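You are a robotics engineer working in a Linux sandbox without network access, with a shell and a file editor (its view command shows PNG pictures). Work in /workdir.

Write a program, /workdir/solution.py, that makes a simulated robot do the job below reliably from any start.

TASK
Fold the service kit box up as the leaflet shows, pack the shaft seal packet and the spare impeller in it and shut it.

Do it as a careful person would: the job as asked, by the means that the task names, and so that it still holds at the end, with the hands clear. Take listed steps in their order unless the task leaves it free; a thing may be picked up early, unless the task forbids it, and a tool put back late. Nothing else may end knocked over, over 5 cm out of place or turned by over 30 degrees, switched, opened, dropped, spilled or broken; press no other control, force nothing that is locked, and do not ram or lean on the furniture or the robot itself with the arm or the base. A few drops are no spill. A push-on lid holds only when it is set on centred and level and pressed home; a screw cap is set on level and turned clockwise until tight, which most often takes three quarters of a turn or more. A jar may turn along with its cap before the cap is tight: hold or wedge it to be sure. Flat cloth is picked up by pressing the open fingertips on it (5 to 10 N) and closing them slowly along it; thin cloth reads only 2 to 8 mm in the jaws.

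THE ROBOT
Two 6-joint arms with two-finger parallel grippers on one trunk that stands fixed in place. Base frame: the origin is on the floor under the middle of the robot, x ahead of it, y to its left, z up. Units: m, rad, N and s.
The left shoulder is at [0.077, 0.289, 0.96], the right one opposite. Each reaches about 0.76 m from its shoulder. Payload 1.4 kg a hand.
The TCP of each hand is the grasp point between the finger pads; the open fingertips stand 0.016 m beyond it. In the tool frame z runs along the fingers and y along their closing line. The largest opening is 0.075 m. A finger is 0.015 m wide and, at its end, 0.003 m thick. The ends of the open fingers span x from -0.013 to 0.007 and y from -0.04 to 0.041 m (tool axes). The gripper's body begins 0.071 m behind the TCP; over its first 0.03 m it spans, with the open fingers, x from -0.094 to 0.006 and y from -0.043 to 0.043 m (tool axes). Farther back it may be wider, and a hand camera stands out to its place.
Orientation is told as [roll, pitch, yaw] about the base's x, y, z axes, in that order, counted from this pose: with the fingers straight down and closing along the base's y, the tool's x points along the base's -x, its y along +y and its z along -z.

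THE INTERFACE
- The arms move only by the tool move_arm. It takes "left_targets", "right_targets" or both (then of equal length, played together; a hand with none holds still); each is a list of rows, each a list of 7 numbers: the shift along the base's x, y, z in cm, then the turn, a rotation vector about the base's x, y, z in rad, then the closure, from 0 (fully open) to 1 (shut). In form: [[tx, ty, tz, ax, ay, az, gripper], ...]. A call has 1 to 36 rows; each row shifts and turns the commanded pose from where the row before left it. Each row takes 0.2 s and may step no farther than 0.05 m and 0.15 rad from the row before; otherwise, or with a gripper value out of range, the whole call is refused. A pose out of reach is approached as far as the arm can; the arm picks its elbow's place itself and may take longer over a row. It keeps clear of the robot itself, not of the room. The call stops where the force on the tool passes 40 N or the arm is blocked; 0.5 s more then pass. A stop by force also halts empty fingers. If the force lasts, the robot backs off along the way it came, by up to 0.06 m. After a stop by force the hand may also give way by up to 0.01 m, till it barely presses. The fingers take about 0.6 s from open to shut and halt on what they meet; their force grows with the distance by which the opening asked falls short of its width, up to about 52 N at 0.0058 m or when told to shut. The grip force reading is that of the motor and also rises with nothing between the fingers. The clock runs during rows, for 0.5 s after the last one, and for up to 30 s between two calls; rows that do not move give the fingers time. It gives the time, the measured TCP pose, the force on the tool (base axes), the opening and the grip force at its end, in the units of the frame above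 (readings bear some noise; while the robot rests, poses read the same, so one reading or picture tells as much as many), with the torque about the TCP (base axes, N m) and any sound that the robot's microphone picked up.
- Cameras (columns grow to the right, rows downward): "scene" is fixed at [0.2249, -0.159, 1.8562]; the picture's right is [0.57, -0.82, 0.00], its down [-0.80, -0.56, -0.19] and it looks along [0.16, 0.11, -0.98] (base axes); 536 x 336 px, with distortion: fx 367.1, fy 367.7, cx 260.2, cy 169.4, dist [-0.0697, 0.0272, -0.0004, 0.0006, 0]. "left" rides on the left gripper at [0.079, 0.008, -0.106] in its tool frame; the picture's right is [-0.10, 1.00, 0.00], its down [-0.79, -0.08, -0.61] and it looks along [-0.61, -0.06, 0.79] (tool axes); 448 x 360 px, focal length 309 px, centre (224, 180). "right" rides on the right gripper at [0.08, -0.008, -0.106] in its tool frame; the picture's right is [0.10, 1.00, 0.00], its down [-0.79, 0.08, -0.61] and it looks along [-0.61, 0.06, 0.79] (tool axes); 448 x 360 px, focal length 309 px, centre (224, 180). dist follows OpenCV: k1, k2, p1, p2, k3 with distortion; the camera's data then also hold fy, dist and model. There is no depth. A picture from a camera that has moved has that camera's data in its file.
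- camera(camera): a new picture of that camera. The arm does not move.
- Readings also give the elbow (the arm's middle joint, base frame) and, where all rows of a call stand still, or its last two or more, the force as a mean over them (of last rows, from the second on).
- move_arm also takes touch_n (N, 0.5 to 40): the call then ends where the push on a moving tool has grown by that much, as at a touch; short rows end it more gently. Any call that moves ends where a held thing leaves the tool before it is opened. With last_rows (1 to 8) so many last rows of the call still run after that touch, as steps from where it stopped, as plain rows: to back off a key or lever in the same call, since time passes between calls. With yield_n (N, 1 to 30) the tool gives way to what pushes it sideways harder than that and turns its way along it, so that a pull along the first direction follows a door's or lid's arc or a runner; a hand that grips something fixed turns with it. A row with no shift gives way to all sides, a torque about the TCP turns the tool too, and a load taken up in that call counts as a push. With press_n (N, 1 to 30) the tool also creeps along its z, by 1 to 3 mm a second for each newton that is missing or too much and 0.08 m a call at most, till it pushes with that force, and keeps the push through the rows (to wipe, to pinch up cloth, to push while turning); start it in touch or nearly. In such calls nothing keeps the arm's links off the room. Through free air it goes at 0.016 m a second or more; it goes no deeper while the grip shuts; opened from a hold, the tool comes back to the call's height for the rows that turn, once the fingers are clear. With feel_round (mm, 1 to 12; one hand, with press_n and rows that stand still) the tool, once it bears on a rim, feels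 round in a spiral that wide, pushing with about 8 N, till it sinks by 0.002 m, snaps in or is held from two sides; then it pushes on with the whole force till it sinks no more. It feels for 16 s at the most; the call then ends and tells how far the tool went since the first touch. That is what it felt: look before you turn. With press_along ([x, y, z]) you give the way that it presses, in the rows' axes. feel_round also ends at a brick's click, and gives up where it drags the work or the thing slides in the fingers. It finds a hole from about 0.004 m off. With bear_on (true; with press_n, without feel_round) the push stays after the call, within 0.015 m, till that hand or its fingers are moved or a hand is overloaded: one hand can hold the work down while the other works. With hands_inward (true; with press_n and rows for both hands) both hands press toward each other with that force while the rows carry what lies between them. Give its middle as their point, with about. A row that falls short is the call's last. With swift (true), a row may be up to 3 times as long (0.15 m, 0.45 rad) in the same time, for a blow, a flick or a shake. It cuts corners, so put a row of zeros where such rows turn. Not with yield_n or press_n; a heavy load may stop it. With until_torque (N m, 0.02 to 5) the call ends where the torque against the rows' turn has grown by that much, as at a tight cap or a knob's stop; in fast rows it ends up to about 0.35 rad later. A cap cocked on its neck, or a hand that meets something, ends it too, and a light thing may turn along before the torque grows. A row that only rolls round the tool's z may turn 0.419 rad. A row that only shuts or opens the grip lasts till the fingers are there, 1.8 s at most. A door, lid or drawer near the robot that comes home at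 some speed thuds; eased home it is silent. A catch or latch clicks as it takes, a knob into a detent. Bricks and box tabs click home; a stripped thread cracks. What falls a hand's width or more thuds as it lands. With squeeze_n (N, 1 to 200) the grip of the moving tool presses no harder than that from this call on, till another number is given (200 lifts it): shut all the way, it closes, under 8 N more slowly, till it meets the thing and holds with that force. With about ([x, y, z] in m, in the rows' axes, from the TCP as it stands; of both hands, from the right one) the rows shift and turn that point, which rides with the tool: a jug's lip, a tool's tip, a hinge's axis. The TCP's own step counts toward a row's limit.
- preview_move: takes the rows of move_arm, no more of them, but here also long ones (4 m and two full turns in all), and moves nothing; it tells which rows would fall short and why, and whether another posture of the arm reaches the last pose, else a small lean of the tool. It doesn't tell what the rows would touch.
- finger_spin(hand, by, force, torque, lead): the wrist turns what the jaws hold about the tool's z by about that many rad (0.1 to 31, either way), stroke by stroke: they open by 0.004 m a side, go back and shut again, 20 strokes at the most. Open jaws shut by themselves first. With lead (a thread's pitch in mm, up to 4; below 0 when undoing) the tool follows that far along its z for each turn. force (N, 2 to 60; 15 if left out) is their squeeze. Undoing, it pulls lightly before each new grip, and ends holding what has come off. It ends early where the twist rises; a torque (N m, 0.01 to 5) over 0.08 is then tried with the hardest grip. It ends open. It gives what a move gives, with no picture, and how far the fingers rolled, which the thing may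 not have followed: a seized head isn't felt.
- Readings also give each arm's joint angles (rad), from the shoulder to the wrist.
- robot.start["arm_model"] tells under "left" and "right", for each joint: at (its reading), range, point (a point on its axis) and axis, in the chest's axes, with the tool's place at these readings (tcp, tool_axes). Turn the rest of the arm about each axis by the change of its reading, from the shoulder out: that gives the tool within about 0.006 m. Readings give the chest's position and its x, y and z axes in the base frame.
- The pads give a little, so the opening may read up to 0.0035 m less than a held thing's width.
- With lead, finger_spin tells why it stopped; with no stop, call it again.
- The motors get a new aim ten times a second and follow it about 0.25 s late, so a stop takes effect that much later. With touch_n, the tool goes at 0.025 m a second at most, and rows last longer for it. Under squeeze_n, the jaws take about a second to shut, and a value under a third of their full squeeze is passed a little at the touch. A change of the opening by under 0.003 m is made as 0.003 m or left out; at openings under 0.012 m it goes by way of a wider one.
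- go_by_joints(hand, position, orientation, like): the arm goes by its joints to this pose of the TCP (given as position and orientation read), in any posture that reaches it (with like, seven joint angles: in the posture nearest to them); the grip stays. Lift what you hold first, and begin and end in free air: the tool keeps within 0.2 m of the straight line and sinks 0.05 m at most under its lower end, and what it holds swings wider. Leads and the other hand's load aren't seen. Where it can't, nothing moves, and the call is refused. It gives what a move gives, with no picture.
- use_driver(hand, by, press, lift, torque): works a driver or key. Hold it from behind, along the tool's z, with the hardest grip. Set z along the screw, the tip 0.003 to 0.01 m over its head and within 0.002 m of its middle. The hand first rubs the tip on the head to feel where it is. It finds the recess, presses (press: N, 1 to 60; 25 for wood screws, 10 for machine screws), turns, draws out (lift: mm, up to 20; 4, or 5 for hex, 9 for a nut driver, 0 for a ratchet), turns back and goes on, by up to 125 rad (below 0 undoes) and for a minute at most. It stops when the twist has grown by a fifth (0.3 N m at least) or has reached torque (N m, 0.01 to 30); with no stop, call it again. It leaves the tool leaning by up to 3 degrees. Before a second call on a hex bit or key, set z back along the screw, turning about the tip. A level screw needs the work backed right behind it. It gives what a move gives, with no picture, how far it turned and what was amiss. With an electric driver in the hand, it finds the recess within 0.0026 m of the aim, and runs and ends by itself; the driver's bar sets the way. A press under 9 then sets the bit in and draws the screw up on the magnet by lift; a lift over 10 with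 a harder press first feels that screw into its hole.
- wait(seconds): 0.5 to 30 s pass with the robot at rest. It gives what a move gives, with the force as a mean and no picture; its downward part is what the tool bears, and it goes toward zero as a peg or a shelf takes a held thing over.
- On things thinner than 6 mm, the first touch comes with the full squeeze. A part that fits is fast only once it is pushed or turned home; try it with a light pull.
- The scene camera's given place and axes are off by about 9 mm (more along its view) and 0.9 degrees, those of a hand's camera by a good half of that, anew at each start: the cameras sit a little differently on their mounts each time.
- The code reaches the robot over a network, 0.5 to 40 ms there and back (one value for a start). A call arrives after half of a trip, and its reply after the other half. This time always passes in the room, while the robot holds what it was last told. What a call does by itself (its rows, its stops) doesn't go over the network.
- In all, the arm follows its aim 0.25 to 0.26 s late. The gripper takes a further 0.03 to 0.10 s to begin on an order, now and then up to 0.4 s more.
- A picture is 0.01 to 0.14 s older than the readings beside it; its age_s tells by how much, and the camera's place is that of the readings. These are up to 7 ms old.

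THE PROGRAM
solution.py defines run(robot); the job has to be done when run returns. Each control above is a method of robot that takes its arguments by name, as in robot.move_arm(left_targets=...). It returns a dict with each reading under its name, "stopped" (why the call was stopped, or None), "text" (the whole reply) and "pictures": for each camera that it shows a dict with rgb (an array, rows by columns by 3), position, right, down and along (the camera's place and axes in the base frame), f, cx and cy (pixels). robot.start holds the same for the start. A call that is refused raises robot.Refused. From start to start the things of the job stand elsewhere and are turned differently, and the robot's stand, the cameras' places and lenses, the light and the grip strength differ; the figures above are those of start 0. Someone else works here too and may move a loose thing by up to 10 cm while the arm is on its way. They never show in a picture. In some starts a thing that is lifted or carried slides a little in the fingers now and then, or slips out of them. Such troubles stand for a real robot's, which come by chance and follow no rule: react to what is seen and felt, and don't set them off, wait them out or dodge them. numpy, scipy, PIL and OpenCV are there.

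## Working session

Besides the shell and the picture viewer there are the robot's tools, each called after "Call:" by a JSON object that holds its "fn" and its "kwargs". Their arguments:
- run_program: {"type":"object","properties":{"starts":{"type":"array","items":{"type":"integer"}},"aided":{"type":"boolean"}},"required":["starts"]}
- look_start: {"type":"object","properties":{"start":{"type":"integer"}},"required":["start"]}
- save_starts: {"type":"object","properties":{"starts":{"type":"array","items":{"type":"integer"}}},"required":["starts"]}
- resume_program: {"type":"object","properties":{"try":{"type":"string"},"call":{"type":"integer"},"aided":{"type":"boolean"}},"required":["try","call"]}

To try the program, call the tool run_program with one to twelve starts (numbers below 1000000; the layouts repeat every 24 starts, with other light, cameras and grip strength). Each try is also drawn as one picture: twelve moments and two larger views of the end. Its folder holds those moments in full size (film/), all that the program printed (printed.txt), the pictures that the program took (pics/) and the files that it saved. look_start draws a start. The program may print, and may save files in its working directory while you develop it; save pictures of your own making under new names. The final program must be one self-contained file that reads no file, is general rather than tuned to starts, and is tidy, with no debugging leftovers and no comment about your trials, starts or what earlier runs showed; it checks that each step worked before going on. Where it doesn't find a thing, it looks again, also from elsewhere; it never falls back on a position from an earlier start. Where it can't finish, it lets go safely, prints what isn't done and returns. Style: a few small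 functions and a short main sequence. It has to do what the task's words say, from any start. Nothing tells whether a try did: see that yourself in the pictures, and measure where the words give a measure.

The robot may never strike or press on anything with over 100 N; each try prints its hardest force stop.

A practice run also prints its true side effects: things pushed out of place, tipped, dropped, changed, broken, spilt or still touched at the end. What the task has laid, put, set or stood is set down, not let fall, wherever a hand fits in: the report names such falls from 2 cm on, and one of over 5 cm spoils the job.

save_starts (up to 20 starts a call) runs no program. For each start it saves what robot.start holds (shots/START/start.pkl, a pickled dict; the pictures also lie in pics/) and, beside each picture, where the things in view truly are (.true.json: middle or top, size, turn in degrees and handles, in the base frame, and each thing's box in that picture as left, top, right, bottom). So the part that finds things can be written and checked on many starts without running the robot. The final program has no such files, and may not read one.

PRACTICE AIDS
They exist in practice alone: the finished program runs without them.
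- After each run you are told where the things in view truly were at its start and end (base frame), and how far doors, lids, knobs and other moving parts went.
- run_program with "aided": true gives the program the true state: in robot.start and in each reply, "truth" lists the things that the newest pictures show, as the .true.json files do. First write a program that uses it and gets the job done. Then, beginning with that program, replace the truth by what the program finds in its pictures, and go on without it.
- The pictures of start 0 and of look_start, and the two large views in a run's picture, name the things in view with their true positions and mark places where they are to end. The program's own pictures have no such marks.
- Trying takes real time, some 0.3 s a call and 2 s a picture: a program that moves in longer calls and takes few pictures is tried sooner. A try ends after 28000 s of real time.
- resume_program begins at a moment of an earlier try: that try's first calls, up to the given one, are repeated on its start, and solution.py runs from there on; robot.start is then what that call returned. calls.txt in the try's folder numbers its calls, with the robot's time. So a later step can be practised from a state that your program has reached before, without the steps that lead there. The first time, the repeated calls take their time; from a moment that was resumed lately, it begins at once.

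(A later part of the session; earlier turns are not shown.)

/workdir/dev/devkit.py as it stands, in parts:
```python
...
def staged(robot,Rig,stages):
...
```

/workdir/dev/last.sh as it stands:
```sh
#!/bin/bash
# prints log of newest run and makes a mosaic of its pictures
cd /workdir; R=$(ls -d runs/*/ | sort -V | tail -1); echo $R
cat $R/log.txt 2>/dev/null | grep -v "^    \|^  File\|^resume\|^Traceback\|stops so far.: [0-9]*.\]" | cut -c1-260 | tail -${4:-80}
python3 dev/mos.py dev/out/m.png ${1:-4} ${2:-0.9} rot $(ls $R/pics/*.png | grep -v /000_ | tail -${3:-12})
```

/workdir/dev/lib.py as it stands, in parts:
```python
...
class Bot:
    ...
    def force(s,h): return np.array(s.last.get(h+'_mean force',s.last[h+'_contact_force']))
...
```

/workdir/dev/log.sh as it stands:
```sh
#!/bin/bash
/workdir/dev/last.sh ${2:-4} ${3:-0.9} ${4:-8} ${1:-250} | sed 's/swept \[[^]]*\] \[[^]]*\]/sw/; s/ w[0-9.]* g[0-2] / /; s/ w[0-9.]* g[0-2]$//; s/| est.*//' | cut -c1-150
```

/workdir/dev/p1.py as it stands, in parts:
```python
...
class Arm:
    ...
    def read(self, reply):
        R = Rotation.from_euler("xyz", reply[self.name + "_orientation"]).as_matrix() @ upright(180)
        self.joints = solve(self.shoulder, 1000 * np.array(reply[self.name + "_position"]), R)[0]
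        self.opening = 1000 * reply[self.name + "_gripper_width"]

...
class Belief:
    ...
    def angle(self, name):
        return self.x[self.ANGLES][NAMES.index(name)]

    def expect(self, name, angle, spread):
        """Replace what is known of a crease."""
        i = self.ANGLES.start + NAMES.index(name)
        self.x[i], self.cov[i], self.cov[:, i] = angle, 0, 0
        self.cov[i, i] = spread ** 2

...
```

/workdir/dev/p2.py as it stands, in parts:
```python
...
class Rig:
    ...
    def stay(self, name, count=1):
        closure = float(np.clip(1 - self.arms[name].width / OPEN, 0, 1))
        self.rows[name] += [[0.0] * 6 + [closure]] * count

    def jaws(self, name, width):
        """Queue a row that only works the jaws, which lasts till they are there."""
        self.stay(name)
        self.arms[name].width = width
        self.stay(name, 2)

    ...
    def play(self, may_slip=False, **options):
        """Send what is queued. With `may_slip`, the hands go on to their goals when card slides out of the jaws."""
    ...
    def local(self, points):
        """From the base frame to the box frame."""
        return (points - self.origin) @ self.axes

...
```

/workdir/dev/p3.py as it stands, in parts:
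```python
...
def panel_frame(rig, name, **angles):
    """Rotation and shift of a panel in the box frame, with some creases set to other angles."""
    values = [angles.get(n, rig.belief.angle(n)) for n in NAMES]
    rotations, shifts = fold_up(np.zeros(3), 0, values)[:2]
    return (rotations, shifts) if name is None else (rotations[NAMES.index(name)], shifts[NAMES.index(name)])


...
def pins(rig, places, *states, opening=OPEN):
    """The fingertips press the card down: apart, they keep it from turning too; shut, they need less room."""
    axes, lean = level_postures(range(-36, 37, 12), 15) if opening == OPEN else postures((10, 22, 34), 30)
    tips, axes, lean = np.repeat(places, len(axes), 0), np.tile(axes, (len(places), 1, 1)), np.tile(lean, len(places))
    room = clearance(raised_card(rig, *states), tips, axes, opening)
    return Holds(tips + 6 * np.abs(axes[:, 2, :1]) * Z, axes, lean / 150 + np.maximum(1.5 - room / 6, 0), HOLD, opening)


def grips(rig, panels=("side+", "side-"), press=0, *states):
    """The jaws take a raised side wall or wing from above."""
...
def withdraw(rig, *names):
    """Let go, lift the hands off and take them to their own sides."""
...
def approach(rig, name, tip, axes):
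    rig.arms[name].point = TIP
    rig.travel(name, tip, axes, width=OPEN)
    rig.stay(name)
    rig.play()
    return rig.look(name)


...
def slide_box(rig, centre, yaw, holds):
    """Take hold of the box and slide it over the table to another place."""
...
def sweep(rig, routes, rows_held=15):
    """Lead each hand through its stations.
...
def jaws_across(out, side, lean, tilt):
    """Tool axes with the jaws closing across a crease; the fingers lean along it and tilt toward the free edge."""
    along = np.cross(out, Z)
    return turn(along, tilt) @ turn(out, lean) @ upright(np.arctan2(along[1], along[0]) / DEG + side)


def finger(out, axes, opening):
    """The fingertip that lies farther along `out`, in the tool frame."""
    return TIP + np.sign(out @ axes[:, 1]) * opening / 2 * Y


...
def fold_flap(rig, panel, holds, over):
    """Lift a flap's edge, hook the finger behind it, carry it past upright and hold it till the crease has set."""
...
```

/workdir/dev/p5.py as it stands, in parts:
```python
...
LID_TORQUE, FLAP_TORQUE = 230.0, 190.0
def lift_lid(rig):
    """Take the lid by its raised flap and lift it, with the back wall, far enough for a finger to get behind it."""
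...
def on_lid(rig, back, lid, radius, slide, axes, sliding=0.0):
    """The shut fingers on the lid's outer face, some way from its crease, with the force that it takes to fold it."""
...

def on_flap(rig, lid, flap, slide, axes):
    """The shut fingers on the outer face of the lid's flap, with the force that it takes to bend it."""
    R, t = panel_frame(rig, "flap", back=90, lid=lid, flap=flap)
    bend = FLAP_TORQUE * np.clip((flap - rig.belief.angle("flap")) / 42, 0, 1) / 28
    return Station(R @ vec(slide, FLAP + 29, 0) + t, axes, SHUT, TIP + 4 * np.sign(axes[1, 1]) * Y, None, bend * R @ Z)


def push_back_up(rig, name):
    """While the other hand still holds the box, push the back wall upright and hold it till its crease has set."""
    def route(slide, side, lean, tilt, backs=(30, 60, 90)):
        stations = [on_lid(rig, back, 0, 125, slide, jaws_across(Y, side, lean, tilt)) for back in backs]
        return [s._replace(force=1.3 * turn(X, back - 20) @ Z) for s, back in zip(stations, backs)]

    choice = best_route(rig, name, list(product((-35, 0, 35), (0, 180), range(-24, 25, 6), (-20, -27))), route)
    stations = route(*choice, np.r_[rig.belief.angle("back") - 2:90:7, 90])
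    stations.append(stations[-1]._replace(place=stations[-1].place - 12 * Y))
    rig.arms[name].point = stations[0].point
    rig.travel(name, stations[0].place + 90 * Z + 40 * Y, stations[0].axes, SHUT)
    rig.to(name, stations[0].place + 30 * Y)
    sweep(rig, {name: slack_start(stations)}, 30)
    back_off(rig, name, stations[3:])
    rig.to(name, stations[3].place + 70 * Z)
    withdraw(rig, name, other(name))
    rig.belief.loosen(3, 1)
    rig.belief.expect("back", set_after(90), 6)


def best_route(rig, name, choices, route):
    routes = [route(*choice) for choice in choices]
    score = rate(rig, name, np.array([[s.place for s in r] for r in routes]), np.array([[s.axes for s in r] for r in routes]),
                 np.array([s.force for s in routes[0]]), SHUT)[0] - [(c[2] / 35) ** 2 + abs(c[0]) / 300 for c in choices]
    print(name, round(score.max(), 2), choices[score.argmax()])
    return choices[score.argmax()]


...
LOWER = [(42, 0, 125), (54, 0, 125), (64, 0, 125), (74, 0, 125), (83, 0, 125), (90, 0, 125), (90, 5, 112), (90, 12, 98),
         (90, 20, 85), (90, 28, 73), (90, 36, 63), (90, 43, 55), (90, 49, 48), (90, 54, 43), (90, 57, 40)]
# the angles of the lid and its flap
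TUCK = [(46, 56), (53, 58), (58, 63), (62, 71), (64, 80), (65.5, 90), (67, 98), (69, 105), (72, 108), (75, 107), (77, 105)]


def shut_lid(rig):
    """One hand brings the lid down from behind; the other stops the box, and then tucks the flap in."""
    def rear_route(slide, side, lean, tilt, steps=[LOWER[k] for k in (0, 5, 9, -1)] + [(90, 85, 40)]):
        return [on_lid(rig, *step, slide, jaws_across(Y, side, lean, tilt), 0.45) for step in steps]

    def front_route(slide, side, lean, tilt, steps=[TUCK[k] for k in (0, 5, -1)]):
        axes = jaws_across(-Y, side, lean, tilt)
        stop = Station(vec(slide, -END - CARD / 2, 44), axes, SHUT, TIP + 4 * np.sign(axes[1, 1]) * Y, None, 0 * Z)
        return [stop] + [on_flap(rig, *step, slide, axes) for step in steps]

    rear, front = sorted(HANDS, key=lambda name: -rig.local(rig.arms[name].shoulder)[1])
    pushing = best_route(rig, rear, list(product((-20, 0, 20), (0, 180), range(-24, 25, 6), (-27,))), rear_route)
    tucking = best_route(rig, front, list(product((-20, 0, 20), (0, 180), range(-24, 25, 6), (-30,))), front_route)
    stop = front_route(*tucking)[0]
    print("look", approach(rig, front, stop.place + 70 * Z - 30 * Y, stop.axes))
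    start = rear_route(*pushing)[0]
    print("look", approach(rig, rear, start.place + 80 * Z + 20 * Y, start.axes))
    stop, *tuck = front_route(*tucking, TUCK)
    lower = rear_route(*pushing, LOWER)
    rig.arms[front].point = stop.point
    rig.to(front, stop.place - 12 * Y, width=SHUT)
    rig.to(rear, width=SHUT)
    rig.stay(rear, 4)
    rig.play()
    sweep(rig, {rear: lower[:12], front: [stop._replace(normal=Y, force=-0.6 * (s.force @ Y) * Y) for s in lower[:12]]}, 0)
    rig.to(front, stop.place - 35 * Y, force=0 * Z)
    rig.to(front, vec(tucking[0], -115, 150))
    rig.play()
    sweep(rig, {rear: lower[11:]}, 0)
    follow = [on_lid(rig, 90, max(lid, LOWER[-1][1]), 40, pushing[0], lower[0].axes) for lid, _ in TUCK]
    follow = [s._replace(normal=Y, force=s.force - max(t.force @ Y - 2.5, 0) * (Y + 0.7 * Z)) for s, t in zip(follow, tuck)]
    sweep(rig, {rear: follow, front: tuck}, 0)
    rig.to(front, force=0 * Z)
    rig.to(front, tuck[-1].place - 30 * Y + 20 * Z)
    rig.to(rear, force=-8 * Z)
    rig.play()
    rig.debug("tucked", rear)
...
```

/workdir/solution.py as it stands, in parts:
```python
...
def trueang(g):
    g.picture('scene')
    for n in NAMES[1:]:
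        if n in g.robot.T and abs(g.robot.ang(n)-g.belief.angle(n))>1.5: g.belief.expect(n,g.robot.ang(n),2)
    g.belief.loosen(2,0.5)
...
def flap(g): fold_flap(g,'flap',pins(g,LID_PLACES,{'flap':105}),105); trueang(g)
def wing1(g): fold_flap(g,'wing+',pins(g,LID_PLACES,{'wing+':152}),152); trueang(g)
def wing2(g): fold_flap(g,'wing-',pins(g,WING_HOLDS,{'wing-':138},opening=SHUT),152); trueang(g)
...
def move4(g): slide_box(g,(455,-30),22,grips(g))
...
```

```bash
cd /workdir; python3 - <<'E'
p=open('solution.py').read()
p=p[:p.index('def wing1(g)')]+'''def move4(g): slide_box(g,(500,-10),35,grips(g))
def wing1(g): fold_flap(g,'wing-',pins(g,LID_PLACES,{'wing-':138}),152); trueang(g)
def wing2(g): fold_flap(g,'wing+',pins(g,WING_HOLDS*[-1,1,1],{'wing+':138},opening=SHUT),152); trueang(g)
def back(g): push_back_up(g,lift_lid(g)); trueang(g)
def shut(g): shut_lid(g); trueang(g)
def run(robot): staged(robot,Rig,[ear4,maps,pack1,pack2,flap,move4,wing1,wing2,back])
'''
open('solution.py','w').write(p)
E
rm dev/ck/103_* dev/ck/095_start21_wing1*; python3 dev/dry.py 095_start21_flap move4 wing1 wing2 back shut | uniq -c | head -30
```

```text
      1 slide left 0.9081414604870423 [-86.5  28.8  26.5]
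      1 look 1
      1 == move4 0.3
      1 right [ 1.1  0.9 28.8] (0, 0, -6, -28) hold [ 60.  235.    4.2] [-1.8  1.  -9.8] [-8.5  4.9  2.1]
      1 look 1
      1   GAP 8
      1 == wing1 2.1
      1 left [ 1.2  0.7 27.3] (0, 180, 0, -28) hold [-10. 215.   3.] [ 3.7  0.  -9.3] [ -0. -10.  -0.]
      1   GAP 4
      1 look 1
      1   GAP 14
      1 == wing2 0.8
      1 left [ 0.2  0.1 60.9] (0, 0, -24) hold [-86.5  -9.6  26.5] [ 0.   6.4 -7.7] [-0.  -7.7 -6.4]
      1 look 1
      1 left 0.9 (0, 180, 0, -27)
      1 == back 0.6
      1 left 0.89 (0, 180, 0, -27)
      1 right 0.46 (0, 0, 24, -30)
      2 look 1Traceback (most recent call last):
  File "/workdir/dev/dry.py", line 29, in <module>
    t=time.time(); getattr(S,n)(g); print('==',n,round(time.time()-t,1))
                   ~~~~~~~~~~~~^^^
  File "/workdir/solution.py", line 32, in shut
    def shut(g): shut_lid(g); trueang(g)
                 ~~~~~~~~^^^
  File "/workdir/dev/p5.py", line 120, in shut_lid
    rig.to(front, vec(tucking[0], -115, 150))
    ~~~~~~^^^^^^^^^^^^^^^^^^^^^^^^^^^^^^^^^^^
  File "/workdir/dev/p2.py", line 48, in to
    self.rows[name] += arm.row(
                       ~~~~~~~^
        self.origin + self.axes @ (p0 + u * shift), self.axes @ expm(u * rotation) @ R0,
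        ^^^^^^^^^^^^^^^^^^^^^^^^^^^^^^^^^^^^^^^^^^^^^^^^^^^^^^^^^^^^^^^^^^^^^^^^^^^^^^^^
        self.axes @ (force0 + u * more), width0 if width is None else width0 + u * (width - width0))
        ^^^^^^^^^^^^^^^^^^^^^^^^^^^^^^^^^^^^^^^^^^^^^^^^^^^^^^^^^^^^^^^^^^^^^^^^^^^^^^^^^^^^^^^^^^^^
  File "/workdir/dev/p1.py", line 314, in row
    raise Stuck(f"a pose is out of the {self.name} arm's reach")
p1.Stuck: a pose is out of the right arm's reach
```

Call:
{"fn": "resume_program", "kwargs": {"try": "095_start21", "call": 370, "aided": true}}

```text
start 21: the program ran to its end; ended at 1041 s after 127 calls; force stops 0; side effects: none; picture: runs/104_start21/film.png
truly, at the start (base frame, m): service kit box middle [0.501, 0.055, 0.741], turned 19.0 degrees; shaft seal packet middle [0.767, -0.179, 0.749], turned -83.0 degrees; service kit box inside top [0.5, 0.056, 0.743], turned 19.0 degrees; spare impeller middle [0.632, -0.221, 0.748], turned -42.0 degrees; service kit box lid flap middle [0.407, 0.334, 0.741], turned to 0.0 degrees (shut 90.0, open 0.0); service kit box left front ear middle [0.426, -0.079, 0.741], turned to -0.0 degrees (shut 90.0, open 0.0); service kit box lid middle [0.436, 0.245, 0.741], turned to 0.0 degrees (shut 90.0, open 0.0); service kit box left side middle [0.393, 0.018, 0.741], turned to -0.0 degrees (shut 90.0, open 0.0); service kit box left lid wing middle [0.339, 0.216, 0.741], turned to 0.0 degrees (shut 90.0, open 0.0); service kit box right lid wing middle [0.532, 0.281, 0.741], turned to 0.0 degrees (shut 90.0, open 0.0); service kit box inner wall middle [0.552, -0.1, 0.741], turned to -0.0 degrees (shut 90.0, open 0.0); service kit box wall top middle [0.543, -0.072, 0.741], turned to -0.0 degrees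 (shut 90.0, open 0.0); service kit box front wall middle [0.534, -0.043, 0.741], turned to -0.0 degrees (shut 90.0, open 0.0); service kit box left back ear middle [0.361, 0.116, 0.741], turned to 0.0 degrees (shut 90.0, open 0.0); service kit box back wall middle [0.468, 0.152, 0.741], turned to -0.0 degrees (shut 90.0, open 0.0); service kit box right back ear middle [0.575, 0.188, 0.741], turned to 0.0 degrees (shut 90.0, open 0.0)
truly, at the end (base frame, m): service kit box middle [0.494, -0.002, 0.741], turned 35.0 degrees; shaft seal packet middle [0.514, 0.017, 0.752], turned -145.0 degrees; service kit box inside top [0.493, -0.001, 0.743], turned 35.0 degrees; spare impeller middle [0.456, -0.024, 0.751], turned -12.0 degrees; service kit box lid flap middle [0.365, 0.179, 0.892], turned to 53.2 degrees (shut 90.0, open 0.0); service kit box lid middle [0.395, 0.137, 0.823], turned to 0.3 degrees (shut 90.0, open 0.0); service kit box right lid wing middle [0.467, 0.175, 0.841], turned to 94.1 degrees (shut 90.0, open 0.0); service kit box left lid wing middle [0.335, 0.081, 0.841], turned to 94.1 degrees (shut 90.0, open 0.0); service kit box left side middle [0.423, -0.053, 0.768], turned to 89.7 degrees (shut 90.0, open 0.0); service kit box back wall middle [0.438, 0.077, 0.759], turned to 40.8 degrees (shut 90.0, open 0.0); service kit box right back ear middle [0.497, 0.092, 0.769], turned to 86.7 degrees (shut 90.0, open 0.0); service kit box left back ear middle [0.404, 0.025, 0.768], turned to 88.9 degrees (shut 90.0, open 0.0); service kit box wall top middle [0.537, -0.062, 0.795], turned to 85.0 degrees (shut 90.0, open 0.0); service kit box front wall middle [0.538, -0.065, 0.768], turned to 89.5 degrees (shut 90.0, open 0.0); service kit box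 inner wall middle [0.534, -0.059, 0.769], turned to 94.2 degrees (shut 90.0, open 0.0); service kit box right side middle [0.565, 0.048, 0.768], turned to 88.9 degrees (shut 90.0, open 0.0)
truly, parts that move: service kit box lid flap turns from 90 (shut) to 0 (open) degrees: 0 at the start, 0 to 99.1 on the way, 53.2 at the end; service kit box left front ear turns from 90 (shut) to 0 (open) degrees: -0 at the start, -0 to 89.9 on the way, 89.6 at the end; service kit box lid turns from 90 (shut) to 0 (open) degrees: 0 at the start, -0.4 to 11.3 on the way, 0.3 at the end; service kit box left side turns from 90 (shut) to 0 (open) degrees: -0 at the start, -0 to 89.7 on the way, 89.7 at the end; service kit box left lid wing turns from 90 (shut) to 0 (open) degrees: 0 at the start, 0 to 162.9 on the way, 94.1 at the end; service kit box right lid wing turns from 90 (shut) to 0 (open) degrees: 0 at the start, 0 to 162.2 on the way, 94.1 at the end; service kit box inner wall turns from 90 (shut) to 0 (open) degrees: -0 at the start, -0 to 94.2 on the way, 94.2 at the end; service kit box wall top turns from 90 (shut) to 0 (open) degrees: -0 at the start, -0 to 85 on the way, 85 at the end
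```

```bash
cd /workdir; dev/log.sh 60 5 0.7 15
```

```text
runs/104_start21/
slide left 0.9081414604870423 [-86.5  28.8  26.5]
374 nipped l:-88,29,22 P-0,0,2 w2.3 g25 box[387 -33 741] 20 t0 fl=56 fe-=90 s-=89 in=94 tp=85 fr=90 be-=89 be+=86 s+=89 fe+=90
375 hold 0.00 l:-88,29,21 P-0,0,2 w2.3 g24
376 slid l:20,-2,23 P0,0,2 w2.3 g25 box[495  -2 743] 35 t1
look 0.0
381 == move4 box[495  -2 741] 35 t0 fl=56 fe-=90 s-=89 in=94 tp=85 fr=90 be-=89 be+=86 s+=89 fe+=90 
right [ 1.1  0.9 29.1] (0, 0, -6, -28) hold [ 60.  235.    4.2] [-1.8  1.  -9.8] [-8.5  4.9  2.1]
384 hold 0.81 l:64,233,-0 P-1,1,-17 fl=50
look 0.89
387 at edge r:-124,212,2 P5,1,-3
390 lifted r:-45,209,42 P1,0,-1
391 at edge r:-123,212,2 P6,1,-3
394 lifted r:-46,210,41 P1,0,-1
395 at edge r:-124,209,2 P5,1,-3
398 lifted r:-48,205,43 P1,0,-0 w-=1
399 at edge r:-123,211,2 P5,1,-4
402 lifted r:-116,210,25 P8,-1,0 w-=31
403 released r:-139,214,6 P-0,1,-1 w-=13
419 held r:-53,216,28 P4,0,-1 w-=140
423 held r:-52,212,12 P-0,-1,-2 w-=163
427 == wing1 box[495  -2 741] 35 t0 fl=50 fe-=90 s-=89 w-=94 in=94 tp=85 fr=90 be-=89 be+=86 s+=89 fe+=90 
left [ 1.2  0.7 27.3] (0, 180, 0, -28) hold [-10. 215.   3.] [ 3.7  0.  -9.3] [ -0. -10.  -0.]
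430 hold 0.82 r:-16,215,-1 P1,-0,-18 w0.0 g18
look 0.96
433 at edge l:125,213,-2 P-6,0,-1
436 lifted l:117,213,22 P-10,-1,3 w+=32
437 released l:139,214,2 P0,0,1 w+=13
453 held l:56,215,24 P-2,-1,0 w+=139
457 held l:49,215,12 P-1,-0,-1 w+=162
461 == wing2 box[495  -2 741] 35 t0 fl=50 fe-=90 s-=89 w-=94 w+=94 in=94 tp=85 fr=90 be-=89 be+=86 s+=89 fe+=90 
left [  0.6   0.1 140.3] (0, 180, -12) hold [-86.5  -9.6  26.5] [ 0.   6.4 -7.7] [-0.  -7.7 -6.4]
465 nipped r:-88,-10,23 P0,1,-1 w2.3 g24
466 hold 0.82 r:-88,-12,21 P-0,1,-8 w2.3 g25
look 0.78
470 nipped l:3,279,18 P-1,2,2 w2.5 g20 fl=60
473 held l:1,175,187 P-0,-1,2 w2.5 g20 fl=39 ld=11 bk=49
475 lifted l:-2,260,182 P0,1,3 fl=49 ld=-0 bk=19
left 0.9 (0, 180, 0, -27)
492 held l:-0,65,179 P-0,0,1 fl=53 ld=9 bk=87 be+=89
497 == back box[494  -2 741] 35 t0 fl=53 fe-=90 ld=0 s-=90 w-=94 w+=94 in=94 tp=85 fr=90 be-=89 bk=41 be+=87 s+=89 fe+=90 
```

```bash
cd /workdir; sed -i 's/^def run(robot).*/def move5(g): slide_box(g,(420,-20),15,grips(g))\ndef run(robot): staged(robot,Rig,[ear4,maps,pack1,pack2,flap,move4,wing1,wing2,back,move5,shut])/' solution.py; sed -i 's/^QUIET=.*/QUIET=("bear",)/' solution.py; python3 dev/dry.py 104_start21_back move5 shut | uniq -c | head -30
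```

```text
      1 slide right 0.8541977647791651 [-86.5   9.6  26.5]
      1 look 1
      1 == move5 0.3
      1 left 0.92 (0, 180, 0, -27)
      1 right 0.99 (0, 0, 0, -30)
      2 look 1
      1 == shut 0.6
```

Call:
{"fn": "resume_program", "kwargs": {"try": "104_start21", "call": 497, "aided": true}}

```text
start 21: the program ran to its end; ended at 1135 s after 62 calls; force stops 0; side effects: none; picture: runs/105_start21/film.png
truly, at the start (base frame, m): service kit box middle [0.501, 0.055, 0.741], turned 19.0 degrees; shaft seal packet middle [0.767, -0.179, 0.749], turned -83.0 degrees; service kit box inside top [0.5, 0.056, 0.743], turned 19.0 degrees; spare impeller middle [0.632, -0.221, 0.748], turned -42.0 degrees; service kit box lid flap middle [0.407, 0.334, 0.741], turned to 0.0 degrees (shut 90.0, open 0.0); service kit box left front ear middle [0.426, -0.079, 0.741], turned to -0.0 degrees (shut 90.0, open 0.0); service kit box lid middle [0.436, 0.245, 0.741], turned to 0.0 degrees (shut 90.0, open 0.0); service kit box left side middle [0.393, 0.018, 0.741], turned to -0.0 degrees (shut 90.0, open 0.0); service kit box left lid wing middle [0.339, 0.216, 0.741], turned to 0.0 degrees (shut 90.0, open 0.0); service kit box right lid wing middle [0.532, 0.281, 0.741], turned to 0.0 degrees (shut 90.0, open 0.0); service kit box inner wall middle [0.552, -0.1, 0.741], turned to -0.0 degrees (shut 90.0, open 0.0); service kit box wall top middle [0.543, -0.072, 0.741], turned to -0.0 degrees (shut 90.0, open 0.0); service kit box front wall middle [0.534, -0.043, 0.741], turned to -0.0 degrees (shut 90.0, open 0.0); service kit box left back ear middle [0.361, 0.116, 0.741], turned to 0.0 degrees (shut 90.0, open 0.0); service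 kit box back wall middle [0.468, 0.152, 0.741], turned to -0.0 degrees (shut 90.0, open 0.0); service kit box right back ear middle [0.575, 0.188, 0.741], turned to 0.0 degrees (shut 90.0, open 0.0)
truly, at the end (base frame, m): service kit box middle [0.406, 0.025, 0.741], turned 16.0 degrees; shaft seal packet middle [0.424, 0.029, 0.752], turned -163.0 degrees; service kit box inside top [0.405, 0.027, 0.743], turned 16.0 degrees; spare impeller middle [0.364, 0.012, 0.751], turned -27.0 degrees; service kit box lid flap middle [0.38, 0.115, 0.917], turned to -60.1 degrees (shut 90.0, open 0.0); service kit box lid middle [0.378, 0.123, 0.833], turned to 82.8 degrees (shut 90.0, open 0.0); service kit box left lid wing middle [0.306, 0.081, 0.829], turned to 94.2 degrees (shut 90.0, open 0.0); service kit box right lid wing middle [0.461, 0.125, 0.829], turned to 94.1 degrees (shut 90.0, open 0.0); service kit box back wall middle [0.378, 0.122, 0.753], turned to 26.0 degrees (shut 90.0, open 0.0); service kit box left back ear middle [0.331, 0.073, 0.769], turned to 103.6 degrees (shut 90.0, open 0.0); service kit box wall top middle [0.426, -0.045, 0.795], turned to 80.4 degrees (shut 90.0, open 0.0); service kit box right back ear middle [0.461, 0.092, 0.768], turned to 147.4 degrees (shut 90.0, open 0.0); service kit box front wall middle [0.427, -0.048, 0.768], turned to 89.6 degrees (shut 90.0, open 0.0); service kit box inner wall middle [0.425, -0.042, 0.769], turned to 98.7 degrees (shut 90.0, open 0.0); service kit box left side middle [0.322, 0.002, 0.768], turned to 88.6 degrees (shut 90.0, open 0.0); service kit box right side middle [0.489, 0.049, 0.768], turned to 88.6 degrees (shut 90.0, open 0.0)
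truly, parts that move: service kit box lid flap turns from 90 (shut) to 0 (open) degrees: 0 at the start, -103.7 to 60 on the way, -60.1 at the end; service kit box left front ear turns from 90 (shut) to 0 (open) degrees: -0 at the start, -0 to 89.6 on the way, 89.6 at the end; service kit box lid turns from 90 (shut) to 0 (open) degrees: 0 at the start, -2.7 to 131.7 on the way, 82.8 at the end; service kit box left side turns from 90 (shut) to 0 (open) degrees: -0 at the start, -0 to 90 on the way, 88.6 at the end; service kit box left lid wing turns from 90 (shut) to 0 (open) degrees: 0 at the start, 0 to 162.9 on the way, 94.2 at the end; service kit box right lid wing turns from 90 (shut) to 0 (open) degrees: 0 at the start, 0 to 162.2 on the way, 94.1 at the end; service kit box inner wall turns from 90 (shut) to 0 (open) degrees: -0 at the start, -0 to 98.7 on the way, 98.7 at the end; service kit box wall top turns from 90 (shut) to 0 (open) degrees: -0 at the start, -0 to 85 on the way, 80.4 at the end
```

```bash
cd /workdir; dev/log.sh 100 5 0.7 15
```

```text
runs/105_start21/
slide right 0.8541977647791651 [-86.5   9.6  26.5]
501 nipped r:-87,7,25 P-0,1,1 w2.3 g33 box[493  -3 741] 35 t0 fl=53 fe-=90 s-=90 w-=94 w+=94 in=94 tp=85 fr=90 be-=89 bk=40 be+=87 s+=89 fe+=90
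502 hold 0.00 r:-87,7,25 P-0,1,1 w2.3 g33
503 slid r:-143,68,27 P-0,1,2 w2.3 g34 box[421 -14 742] 16 t0
look 0.67
508 == move5 box[421 -14 741] 16 t0 fl=53 fe-=90 s-=90 w-=94 w+=94 in=94 tp=85 fr=90 be-=89 bk=40 be+=87 s+=89 fe+=90 
left 0.92 (0, 180, 0, -27)
right 0.99 (0, 0, 0, -30)
look 0.9538461538461539
look 0.9230769230769231
514 sw l:0,236,107 P-0,-4,-0 w2.3 g59 fl=34 ld=-3
514 sw r:1,-76,56 P0,2,-5
515 sw l:1,208,141 P-0,-6,-4 w2.5 g20 fl=22
515 sw r:1,-76,56 P0,2,-5
516 sw l:1,171,170 P0,-7,-7 w2.5 g21 fl=5 ld=1
516 sw r:1,-77,56 P0,2,-6
517 sw l:1,123,191 P0,-4,-7 w2.5 g21 fl=-17 ld=6 be+=88
517 sw r:1,-77,56 P0,2,-6
518 sw l:2,91,196 P-0,-2,-9 w2.5 g21 fl=-28 ld=8 bk=78
518 sw r:1,-77,56 P0,2,-6
519 sw l:2,64,197 P0,-1,-8 w2.5 g21 fl=-36 ld=10 bk=85 be+=89
519 sw r:1,-77,56 P0,2,-6
520 sw l:3,49,193 P0,0,-9 w2.5 g21 fl=-45 ld=16
520 sw r:1,-77,56 P0,2,-6
521 sw l:2,47,167 P-0,-1,-9 w2.5 g21 fl=-57 ld=72 be-=97 be+=97
521 sw r:1,-77,56 P0,2,-6
522 sw l:2,43,165 P0,-5,-15 w2.5 g20 fl=-59 be-=106 be+=106
522 sw r:1,-77,56 P0,2,-5
523 sw l:2,33,117 P-1,2,-5 w2.5 g20 fl=-68 ld=125 w-=129 w+=120 be-=133 be+=143
523 sw r:1,-77,56 P0,2,-6
524 sw l:2,31,112 P-0,1,-7 w2.5 g20 fl=-70 ld=128 be-=136 be+=145
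524 sw r:1,-77,56 P0,2,-6
525 sw l:4,24,108 P-0,2,-8 w2.5 g21 fl=-76 w-=127 w+=122 be-=144 be+=149
525 sw r:1,-77,56 P0,2,-5
526 sw l:4,24,108 P-0,2,-8 w2.5 g21
526 sw r:1,-77,56 P0,2,-5
527 sw l:4,24,107 P-0,2,-8 w2.5 g21 w+=123
527 sw r:1,-77,56 P0,1,-5
528 held r:1,-77,56 P0,1,-5
530 sw l:4,22,106 P-0,1,-6 w2.5 g21 fl=-78 w+=125 be-=145 bk=7 be+=147
531 sw l:4,19,103 P0,2,-7 w2.5 g20 fl=-82 ld=130 be-=148 bk=10 be+=149
532 sw l:3,18,100 P0,4,-10 w2.5 g20 fl=-84 w+=127 be-=150 bk=11 be+=150
533 sw l:3,17,99 P1,5,-11 w2.5 g20
534 sw l:3,17,99 P1,5,-11 w2.5 g21 box[420 -11 741] 17 t0 fl=-86 w-=128 w+=128
535 sw l:3,17,98 P1,5,-11 w2.5 g20
536 held l:3,17,98 P1,5,-11 w2.5 g20
537 sw l:4,15,99 P0,1,-7 w2.5 g21 fl=-87 w-=130 w+=130 bk=12
537 sw r:0,-56,149 P-0,1,-2
538 sw l:4,15,99 P0,1,-7 w2.5 g21
538 sw r:1,-66,132 P0,1,-2
539 sw l:4,15,98 P0,4,-8 w2.5 g21 ld=131
539 sw r:-0,-69,114 P-0,1,-2
540 sw l:4,15,97 P0,3,-9 w2.5 g21
540 sw r:-1,-69,99 P-0,1,-1
541 sw l:4,13,95 P1,3,-10 w2.5 g21 fl=-89 w-=131 w+=131 be-=152 bk=14 be+=152
541 sw r:-1,-63,93 P0,2,-2
542 sw l:4,10,93 P1,2,-10 w2.5 g21 fl=-91 be-=154 bk=16 be+=154
542 sw r:-2,-50,89 P0,1,-1
543 sw l:4,8,92 P1,1,-10 w2.5 g20 be-=157 be+=155
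543 sw r:0,-48,87 P1,1,-1
544 sw l:4,7,92 P1,1,-11 w2.5 g20 fl=-92 bk=17
544 sw r:-2,-47,77 P-0,1,-1
545 sw l:4,7,91 P1,1,-12 w2.5 g20 be-=159 be+=156
545 sw r:-0,-45,77 P0,1,-1
546 sw l:4,5,89 P1,2,-12 w2.5 g20 fl=-95 be-=162 bk=19 be+=160
546 sw r:-0,-46,68 P0,1,-2
547 sw l:4,4,88 P1,2,-11 w2.5 g20 fl=-96 be-=165 bk=20 be+=163
547 sw r:-1,-47,64 P0,1,-2
548 sw l:4,4,87 P1,2,-11 w2.5 g20 box[419  -8 741] 16 t0
548 sw r:-1,-46,63 P0,1,-1
549 sw l:4,4,87 P1,2,-11 w2.5 g20 w-=132 w+=132
549 sw r:-1,-46,63 P0,1,-1
550 held r:-1,-46,63 P0,1,-1
552 tucked l:3,17,75 P1,3,-8 w2.5 g20 box[411  16 741] 17 t0 fl=-101 be-=172 bk=29 be+=172
555 pressed l:2,17,71 P1,2,-16 w2.3 g20 fl=-103 s-=88 w-=134 w+=134 in=98 tp=81 bk=30
559 == shut box[406  25 741] 16 t0 fl=-60 fe-=90 ld=83 s-=89 w-=94 w+=94 in=99 tp=80 fr=90 be-=104 bk=26 be+=147 s+=89 fe+=90 
```

```bash
cd /workdir; python3 - <<'E'
p=open('dev/p5.py').read()
p=p.replace("start.place + 80 * Z + 20 * Y, start.axes","start.place + 90 * Z + 45 * Y, start.axes")
old=p[p.index("    rig.to(front, stop.place - 12 * Y, width=SHUT)"):p.index("    sweep(rig, {rear: lower[:12]")]
new='''    for name, s, behind in ((front, stop, -18 * Y), (rear, lower[0], 35 * Y)):
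        rig.jaws(name, SHUT)
        rig.arms[name].point = s.point
        rig.to(name, s.place + behind)
    rig.play()
'''
p=p.replace(old,new).replace("    rig.arms[front].point = stop.point\n","")
open('dev/p5.py','w').write(p)
E
rm dev/ck/105_start21_shut*
```

```text
(no output)
```

Call:
{"fn": "resume_program", "kwargs": {"try": "105_start21", "call": 508, "aided": true}}

```text
start 21: the program ran to its end; ended at 1138 s after 51 calls; force stops 0; side effects: none; picture: runs/106_start21/film.png
truly, at the start (base frame, m): service kit box middle [0.501, 0.055, 0.741], turned 19.0 degrees; shaft seal packet middle [0.767, -0.179, 0.749], turned -83.0 degrees; service kit box inside top [0.5, 0.056, 0.743], turned 19.0 degrees; spare impeller middle [0.632, -0.221, 0.748], turned -42.0 degrees; service kit box lid flap middle [0.407, 0.334, 0.741], turned to 0.0 degrees (shut 90.0, open 0.0); service kit box left front ear middle [0.426, -0.079, 0.741], turned to -0.0 degrees (shut 90.0, open 0.0); service kit box lid middle [0.436, 0.245, 0.741], turned to 0.0 degrees (shut 90.0, open 0.0); service kit box left side middle [0.393, 0.018, 0.741], turned to -0.0 degrees (shut 90.0, open 0.0); service kit box left lid wing middle [0.339, 0.216, 0.741], turned to 0.0 degrees (shut 90.0, open 0.0); service kit box right lid wing middle [0.532, 0.281, 0.741], turned to 0.0 degrees (shut 90.0, open 0.0); service kit box inner wall middle [0.552, -0.1, 0.741], turned to -0.0 degrees (shut 90.0, open 0.0); service kit box wall top middle [0.543, -0.072, 0.741], turned to -0.0 degrees (shut 90.0, open 0.0); service kit box front wall middle [0.534, -0.043, 0.741], turned to -0.0 degrees (shut 90.0, open 0.0); service kit box left back ear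 middle [0.361, 0.116, 0.741], turned to 0.0 degrees (shut 90.0, open 0.0); service kit box back wall middle [0.468, 0.152, 0.741], turned to -0.0 degrees (shut 90.0, open 0.0); service kit box right back ear middle [0.575, 0.188, 0.741], turned to 0.0 degrees (shut 90.0, open 0.0)
truly, at the end (base frame, m): service kit box middle [0.422, -0.016, 0.741], turned 16.0 degrees; shaft seal packet middle [0.448, -0.004, 0.752], turned -165.0 degrees; service kit box inside top [0.422, -0.014, 0.743], turned 16.0 degrees; spare impeller middle [0.38, -0.023, 0.751], turned -31.0 degrees; service kit box lid middle [0.397, 0.073, 0.853], turned to 52.5 degrees (shut 90.0, open 0.0); service kit box wall top middle [0.443, -0.086, 0.795], turned to 84.9 degrees (shut 90.0, open 0.0); service kit box left lid wing middle [0.325, 0.031, 0.851], turned to 94.1 degrees (shut 90.0, open 0.0); service kit box lid flap middle [0.407, 0.038, 0.933], turned to 45.3 degrees (shut 90.0, open 0.0); service kit box front wall middle [0.444, -0.089, 0.768], turned to 89.5 degrees (shut 90.0, open 0.0); service kit box inner wall middle [0.442, -0.083, 0.769], turned to 94.2 degrees (shut 90.0, open 0.0); service kit box back wall middle [0.397, 0.074, 0.762], turned to 51.7 degrees (shut 90.0, open 0.0); service kit box left side middle [0.339, -0.039, 0.768], turned to 89.5 degrees (shut 90.0, open 0.0); service kit box right side middle [0.506, 0.008, 0.768], turned to 89.1 degrees (shut 90.0, open 0.0)
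truly, parts that move: service kit box lid flap turns from 90 (shut) to 0 (open) degrees: 0 at the start, 0 to 53.8 on the way, 45.3 at the end; service kit box left front ear turns from 90 (shut) to 0 (open) degrees: -0 at the start, -0 to 89.6 on the way, 89.6 at the end; service kit box lid turns from 90 (shut) to 0 (open) degrees: 0 at the start, 0 to 86.3 on the way, 52.5 at the end; service kit box left side turns from 90 (shut) to 0 (open) degrees: -0 at the start, -0 to 89.7 on the way, 89.5 at the end; service kit box left lid wing turns from 90 (shut) to 0 (open) degrees: 0 at the start, 0 to 94.1 on the way, 94.1 at the end; service kit box right lid wing turns from 90 (shut) to 0 (open) degrees: 0 at the start, 0 to 94.1 on the way, 93.9 at the end; service kit box inner wall turns from 90 (shut) to 0 (open) degrees: -0 at the start, -0 to 94.2 on the way, 94.2 at the end; service kit box wall top turns from 90 (shut) to 0 (open) degrees: -0 at the start, -0 to 85 on the way, 84.9 at the end
```

```bash
cd /workdir; dev/log.sh 100 5 0.7 15
```

```text
runs/106_start21/
left 0.92 (0, 180, 0, -27)
right 0.99 (0, 0, 0, -30)
look 0.9375
look 0.8876404494382022
514 sw l:1,224,110 P-0,-0,-0 box[421 -14 741] 16 t0 fl=53 fe-=90 s-=90 w-=94 w+=94 in=94 tp=85 fr=90 be-=89 bk=40 be+=87 s+=89 fe+=90
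514 sw r:0,-80,43 P0,1,-1 w0.0 g10
515 sw l:1,192,142 P-0,-0,0 bk=51
515 sw r:0,-80,43 P0,1,-1 w0.0 g10
516 sw l:-0,164,156 P-0,-1,-0 ld=2 bk=59
516 sw r:-1,-78,43 P0,1,-0 w0.0 g10
517 sw l:-1,130,170 P0,0,1 ld=4 bk=69
517 sw r:-1,-78,43 P0,1,-0 w0.0 g10
518 sw l:-0,100,176 P-0,-0,0 ld=5 bk=78
518 sw r:-1,-78,43 P0,1,-0 w0.0 g10
519 sw l:-0,77,178 P-0,-0,-0 ld=6 bk=85 be+=89
519 sw r:-1,-78,43 P0,1,-0 w0.0 g10
520 sw l:2,65,168 P-0,-1,-1 bk=89
520 sw r:-1,-78,43 P0,2,-0 w0.0 g10
521 sw l:-1,58,147 P-0,-1,-0 ld=9 be-=90 bk=90
521 sw r:-1,-78,43 P0,2,-0 w0.0 g10
522 sw l:-0,49,132 P0,-2,-2 ld=16
522 sw r:-1,-78,43 P0,2,-0 w0.0 g10
523 sw l:-2,49,113 P-0,-2,-1 ld=22
523 sw r:-1,-78,43 P0,2,-0 w0.0 g10
524 sw l:-0,40,105 P0,-1,-0 ld=32
524 sw r:-1,-78,43 P0,2,-0 w0.0 g10
525 sw l:1,37,96 P0,-0,-1 ld=40
525 sw r:-1,-78,43 P0,2,-0 w0.0 g10
526 sw l:1,37,95 P-0,0,-1
526 sw r:-1,-78,43 P0,2,-0 w0.0 g10
527 sw l:0,38,93 P-0,0,-0 ld=42
527 sw r:-1,-78,43 P0,1,-0 w0.0 g11
528 held r:-1,-78,43 P0,1,-0 w0.0 g11
530 sw l:-0,39,89 P-0,-0,-2 ld=44
531 sw l:-0,41,80 P-0,1,-2 ld=51
532 sw l:0,42,75 P-0,1,-2 ld=56
533 sw l:1,41,73 P-0,1,-2 ld=59
534 sw l:1,41,73 P-0,1,-2
535 sw l:1,41,73 P-0,1,-1
536 held l:1,41,73 P-0,1,-1
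537 sw l:-0,39,72 P0,-1,-2 ld=63
537 sw r:-0,-56,149 P-0,1,-2 w0.0 g10
538 sw l:-0,39,72 P0,-1,-2
538 sw r:-0,-66,132 P0,1,-1 w0.0 g10
539 sw l:0,39,71 P-0,-0,-3
539 sw r:-1,-68,114 P-0,0,-0 w0.0 g10
540 sw l:-1,39,68 P-0,1,-2 ld=70 bk=89
540 sw r:-1,-69,101 P1,1,-1 w0.0 g10
541 sw l:-1,39,65 P-0,0,-3 ld=76
541 sw r:-1,-65,92 P0,2,-2 w0.0 g10
542 sw l:-1,36,63 P-0,-0,-3 ld=79 bk=90
542 sw r:-1,-50,88 P0,1,-0 w0.0 g10
543 sw l:-1,35,61 P-0,-0,-4 ld=83
543 sw r:0,-47,87 P0,1,-2 w0.0 g10
544 sw l:-1,35,60 P-0,-0,-5
544 sw r:0,-47,82 P0,2,-2 w0.0 g10
545 sw l:-1,35,60 P-0,-0,-5 fl=51
545 sw r:0,-46,75 P0,2,-2 w0.0 g11
546 sw l:-1,35,59 P-0,-0,-6 fl=45 ld=85
546 sw r:-1,-46,70 P0,1,-2 w0.0 g10
547 sw l:-0,35,58 P-0,-0,-6 fl=38
547 sw r:-1,-48,67 P1,2,-2 w0.0 g10
548 sw l:-0,35,58 P-0,-0,-6 fl=35 ld=86
548 sw r:-1,-47,67 P0,2,-3 w0.0 g10
549 sw l:-0,35,58 P-0,-0,-6
549 sw r:-1,-47,67 P0,2,-3 w0.0 g9
550 held r:-1,-47,67 P0,2,-3 w0.0 g9
552 tucked l:1,37,58 P-0,2,-6 fl=34
555 pressed l:-1,37,56 P0,0,-14 fl=31
559 == shut box[422 -16 741] 16 t0 fl=45 fe-=90 ld=52 s-=90 w-=94 w+=94 in=94 tp=85 fr=90 be-=89 bk=52 be+=87 s+=89 fe+=90 
```

```bash
cd /workdir; python3 - <<'E'
p=open('dev/p5.py').read()
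old=p[p.index("def on_flap("):p.index("def push_back_up")]
new='''def on_wall(side, slide, axes, force=0.0):
    """The shut fingers against the front wall (-1) or the back wall (1)."""
    return Station(vec(slide, side * (END + CARD / 2), 43), axes, SHUT, TIP - 4 * side * np.sign(axes[1, 1]) * Y,
                   -side * Y, -side * force * Y)


def on_flap(rig, lid, flap, slide, axes):
    """One finger on the flap's outer face, with the force that bends both it and the lid; the other is over the lid."""
    R, t = panel_frame(rig, "flap", back=90, lid=lid, flap=flap)
    across = FLAP_TORQUE * np.clip((flap - rig.belief.angle("flap")) / 42, 0, 1) / 28
    along = (200 * (lid > 55) - across * (28 + 143 * np.cos(flap * DEG))) / (143 * np.sin(flap * DEG))
    return Station(R @ vec(slide, FLAP + 29, 0) + t, axes, 50, finger(-Y, axes, 51), None, R @ vec(0, along, across))


'''
p=p.replace(old,new)
p=p[:p.index("# the angles of the lid and its flap")]+'''# the angles of the lid and its flap
TUCK = [(42, 54), (53, 56), (60, 64), (61, 72), (62, 80), (63, 88), (64, 95), (65, 102), (66, 108), (68, 110), (71, 109),
        (74, 107), (77, 104), (79, 101)]


def shut_lid(rig):
    """One hand brings the lid down from behind and then backs the box, while the other tucks the flap in."""
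    def rear_route(slide, side, lean, steps=[LOWER[k] for k in (0, 5, 9, -1)]):
        axes = jaws_across(Y, side, lean, -27)
        return [on_lid(rig, *step, slide, axes, 0.45) for step in steps] + [on_wall(1, slide, axes, 7)]

    def front_route(slide, side, lean, steps=[TUCK[k] for k in (0, 8, -1)]):
        axes = jaws_across(-Y, side, lean, -30)
        return [on_wall(-1, slide, axes)] + [on_flap(rig, *step, slide, axes) for step in steps]

    rear, front = sorted(HANDS, key=lambda name: -rig.local(rig.arms[name].shoulder)[1])
    choices = list(product((-20, 0, 20), (0, 180), range(-24, 25, 6)))
    pushing, tucking = best_route(rig, rear, choices, rear_route), best_route(rig, front, choices, front_route)
    stop, start = front_route(*tucking)[0], rear_route(*pushing)[0]
    print("look", approach(rig, front, stop.place + 70 * Z - 30 * Y, stop.axes))
    print("look", approach(rig, rear, start.place + 90 * Z + 45 * Y, start.axes))
    (stop, *tuck), (*lower, backing) = front_route(*tucking, TUCK), rear_route(*pushing, LOWER)
    for name, s, behind in ((front, stop, -18 * Y), (rear, lower[0], 35 * Y)):
        rig.jaws(name, SHUT)
        rig.arms[name].point = s.point
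        rig.to(name, s.place + behind)
    rig.play()
    sweep(rig, {rear: lower[:12], front: [stop._replace(force=-0.6 * (s.force @ Y) * Y) for s in lower[:12]]}, 0)
    rig.to(front, stop.place - 35 * Y, force=0 * Z)
    rig.to(front, vec(tucking[0], -115, 165))
    rig.play()
    sweep(rig, {rear: lower[11:] + lower[-1:] * 2, front: tuck[:1] * 4 + tuck[1:3]}, 0)
    round_corner = [backing._replace(place=backing.place + offset, normal=None, force=0 * Z)
                    for offset in (vec(0, -25, 45), vec(0, 30, 40), vec(0, 30, 0), vec(0, 10, 0))]
    sweep(rig, {rear: round_corner + [backing._replace(force=-(s.force[1] + 0.5) * Y) for s in tuck[2:]],
                front: tuck[2:3] * 4 + tuck[2:]}, 0)
    rig.debug("tucked", front)
    rig.arms[front].point = finger(Y, stop.axes, 53)
    rig.to(front, vec(tucking[0], -45, 80), force=-2 * Z)
    rig.to(rear, force=-4 * Y)
    rig.play()
    rig.debug("shifted", front)
    rig.to(front, vec(tucking[0], -45, 56), force=-5 * Z, speed=25)
    rig.to(front, force=-11 * Z)
    rig.stay(front, 40)
    rig.play()
    rig.debug("pressed", front)
    rig.to(rear, backing.place + 20 * Y, force=0 * Z)
    withdraw(rig, rear, front)
    for panel in ("back", "lid", "flap", "wing+", "wing-"):
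        rig.belief.expect(panel, 90, 3)
'''
open('dev/p5.py','w').write(p)
E
rm dev/ck/106_start21_shut*;  python3 dev/dry.py 105_start21_move5 shut | uniq -c | head -30
```

```text
      1 left 0.92 (0, 180, 0)
      1 right 0.99 (0, 0, 0)
      2 look 1
      1 == shut 0.7
```

Call:
{"fn": "resume_program", "kwargs": {"try": "105_start21", "call": 508, "aided": true}}

```text
start 21: the program ran to its end; ended at 1150 s after 58 calls; force stops 0; side effects: none; picture: runs/107_start21/film.png
truly, at the start (base frame, m): service kit box middle [0.501, 0.055, 0.741], turned 19.0 degrees; shaft seal packet middle [0.767, -0.179, 0.749], turned -83.0 degrees; service kit box inside top [0.5, 0.056, 0.743], turned 19.0 degrees; spare impeller middle [0.632, -0.221, 0.748], turned -42.0 degrees; service kit box lid flap middle [0.407, 0.334, 0.741], turned to 0.0 degrees (shut 90.0, open 0.0); service kit box left front ear middle [0.426, -0.079, 0.741], turned to -0.0 degrees (shut 90.0, open 0.0); service kit box lid middle [0.436, 0.245, 0.741], turned to 0.0 degrees (shut 90.0, open 0.0); service kit box left side middle [0.393, 0.018, 0.741], turned to -0.0 degrees (shut 90.0, open 0.0); service kit box left lid wing middle [0.339, 0.216, 0.741], turned to 0.0 degrees (shut 90.0, open 0.0); service kit box right lid wing middle [0.532, 0.281, 0.741], turned to 0.0 degrees (shut 90.0, open 0.0); service kit box inner wall middle [0.552, -0.1, 0.741], turned to -0.0 degrees (shut 90.0, open 0.0); service kit box wall top middle [0.543, -0.072, 0.741], turned to -0.0 degrees (shut 90.0, open 0.0); service kit box front wall middle [0.534, -0.043, 0.741], turned to -0.0 degrees (shut 90.0, open 0.0); service kit box left back ear middle [0.361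, 0.116, 0.741], turned to 0.0 degrees (shut 90.0, open 0.0); service kit box back wall middle [0.468, 0.152, 0.741], turned to -0.0 degrees (shut 90.0, open 0.0); service kit box right back ear middle [0.575, 0.188, 0.741], turned to 0.0 degrees (shut 90.0, open 0.0)
truly, at the end (base frame, m): service kit box middle [0.426, -0.034, 0.741], turned 17.0 degrees; shaft seal packet middle [0.452, -0.022, 0.752], turned -164.0 degrees; service kit box inside top [0.426, -0.033, 0.743], turned 17.0 degrees; spare impeller middle [0.383, -0.043, 0.751], turned -31.0 degrees; service kit box wall top middle [0.447, -0.105, 0.795], turned to 90.3 degrees (shut 90.0, open 0.0); service kit box lid flap middle [0.445, -0.096, 0.792], turned to 92.2 degrees (shut 90.0, open 0.0); service kit box front wall middle [0.448, -0.108, 0.768], turned to 89.4 degrees (shut 90.0, open 0.0); service kit box left lid wing middle [0.348, -0.055, 0.785], turned to 93.5 degrees (shut 90.0, open 0.0); service kit box inner wall middle [0.446, -0.101, 0.768], turned to 88.9 degrees (shut 90.0, open 0.0); service kit box left side middle [0.343, -0.059, 0.768], turned to 89.5 degrees (shut 90.0, open 0.0); service kit box lid middle [0.424, -0.026, 0.804], turned to 85.0 degrees (shut 90.0, open 0.0); service kit box right front ear middle [0.502, -0.088, 0.768], turned to 89.6 degrees (shut 90.0, open 0.0); service kit box back wall middle [0.404, 0.04, 0.768], turned to 87.0 degrees (shut 90.0, open 0.0); service kit box left back ear middle [0.35, 0.02, 0.768], turned to 89.4 degrees (shut 90.0, open 0.0); service kit box right back ear middle [0.46, 0.053, 0.768], turned to 89.4 degrees (shut 90.0, open 0.0); service kit box right lid wing middle [0.503, -0.009, 0.785], turned to 93.3 degrees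 (shut 90.0, open 0.0)
truly, parts that move: service kit box lid flap turns from 90 (shut) to 0 (open) degrees: 0 at the start, 0 to 115.9 on the way, 92.2 at the end; service kit box left front ear turns from 90 (shut) to 0 (open) degrees: -0 at the start, -0 to -0 on the way, -0 at the end; service kit box lid turns from 90 (shut) to 0 (open) degrees: 0 at the start, 0 to 86.9 on the way, 85 at the end; service kit box left side turns from 90 (shut) to 0 (open) degrees: -0 at the start, -0 to 89.5 on the way, 89.5 at the end; service kit box left lid wing turns from 90 (shut) to 0 (open) degrees: 0 at the start, 0 to 94.1 on the way, 93.5 at the end; service kit box right lid wing turns from 90 (shut) to 0 (open) degrees: 0 at the start, 0 to 94.1 on the way, 93.3 at the end; service kit box inner wall turns from 90 (shut) to 0 (open) degrees: -0 at the start, -0 to 94.2 on the way, 88.9 at the end; service kit box wall top turns from 90 (shut) to 0 (open) degrees: -0 at the start, -0 to 90.3 on the way, 90.3 at the end
```

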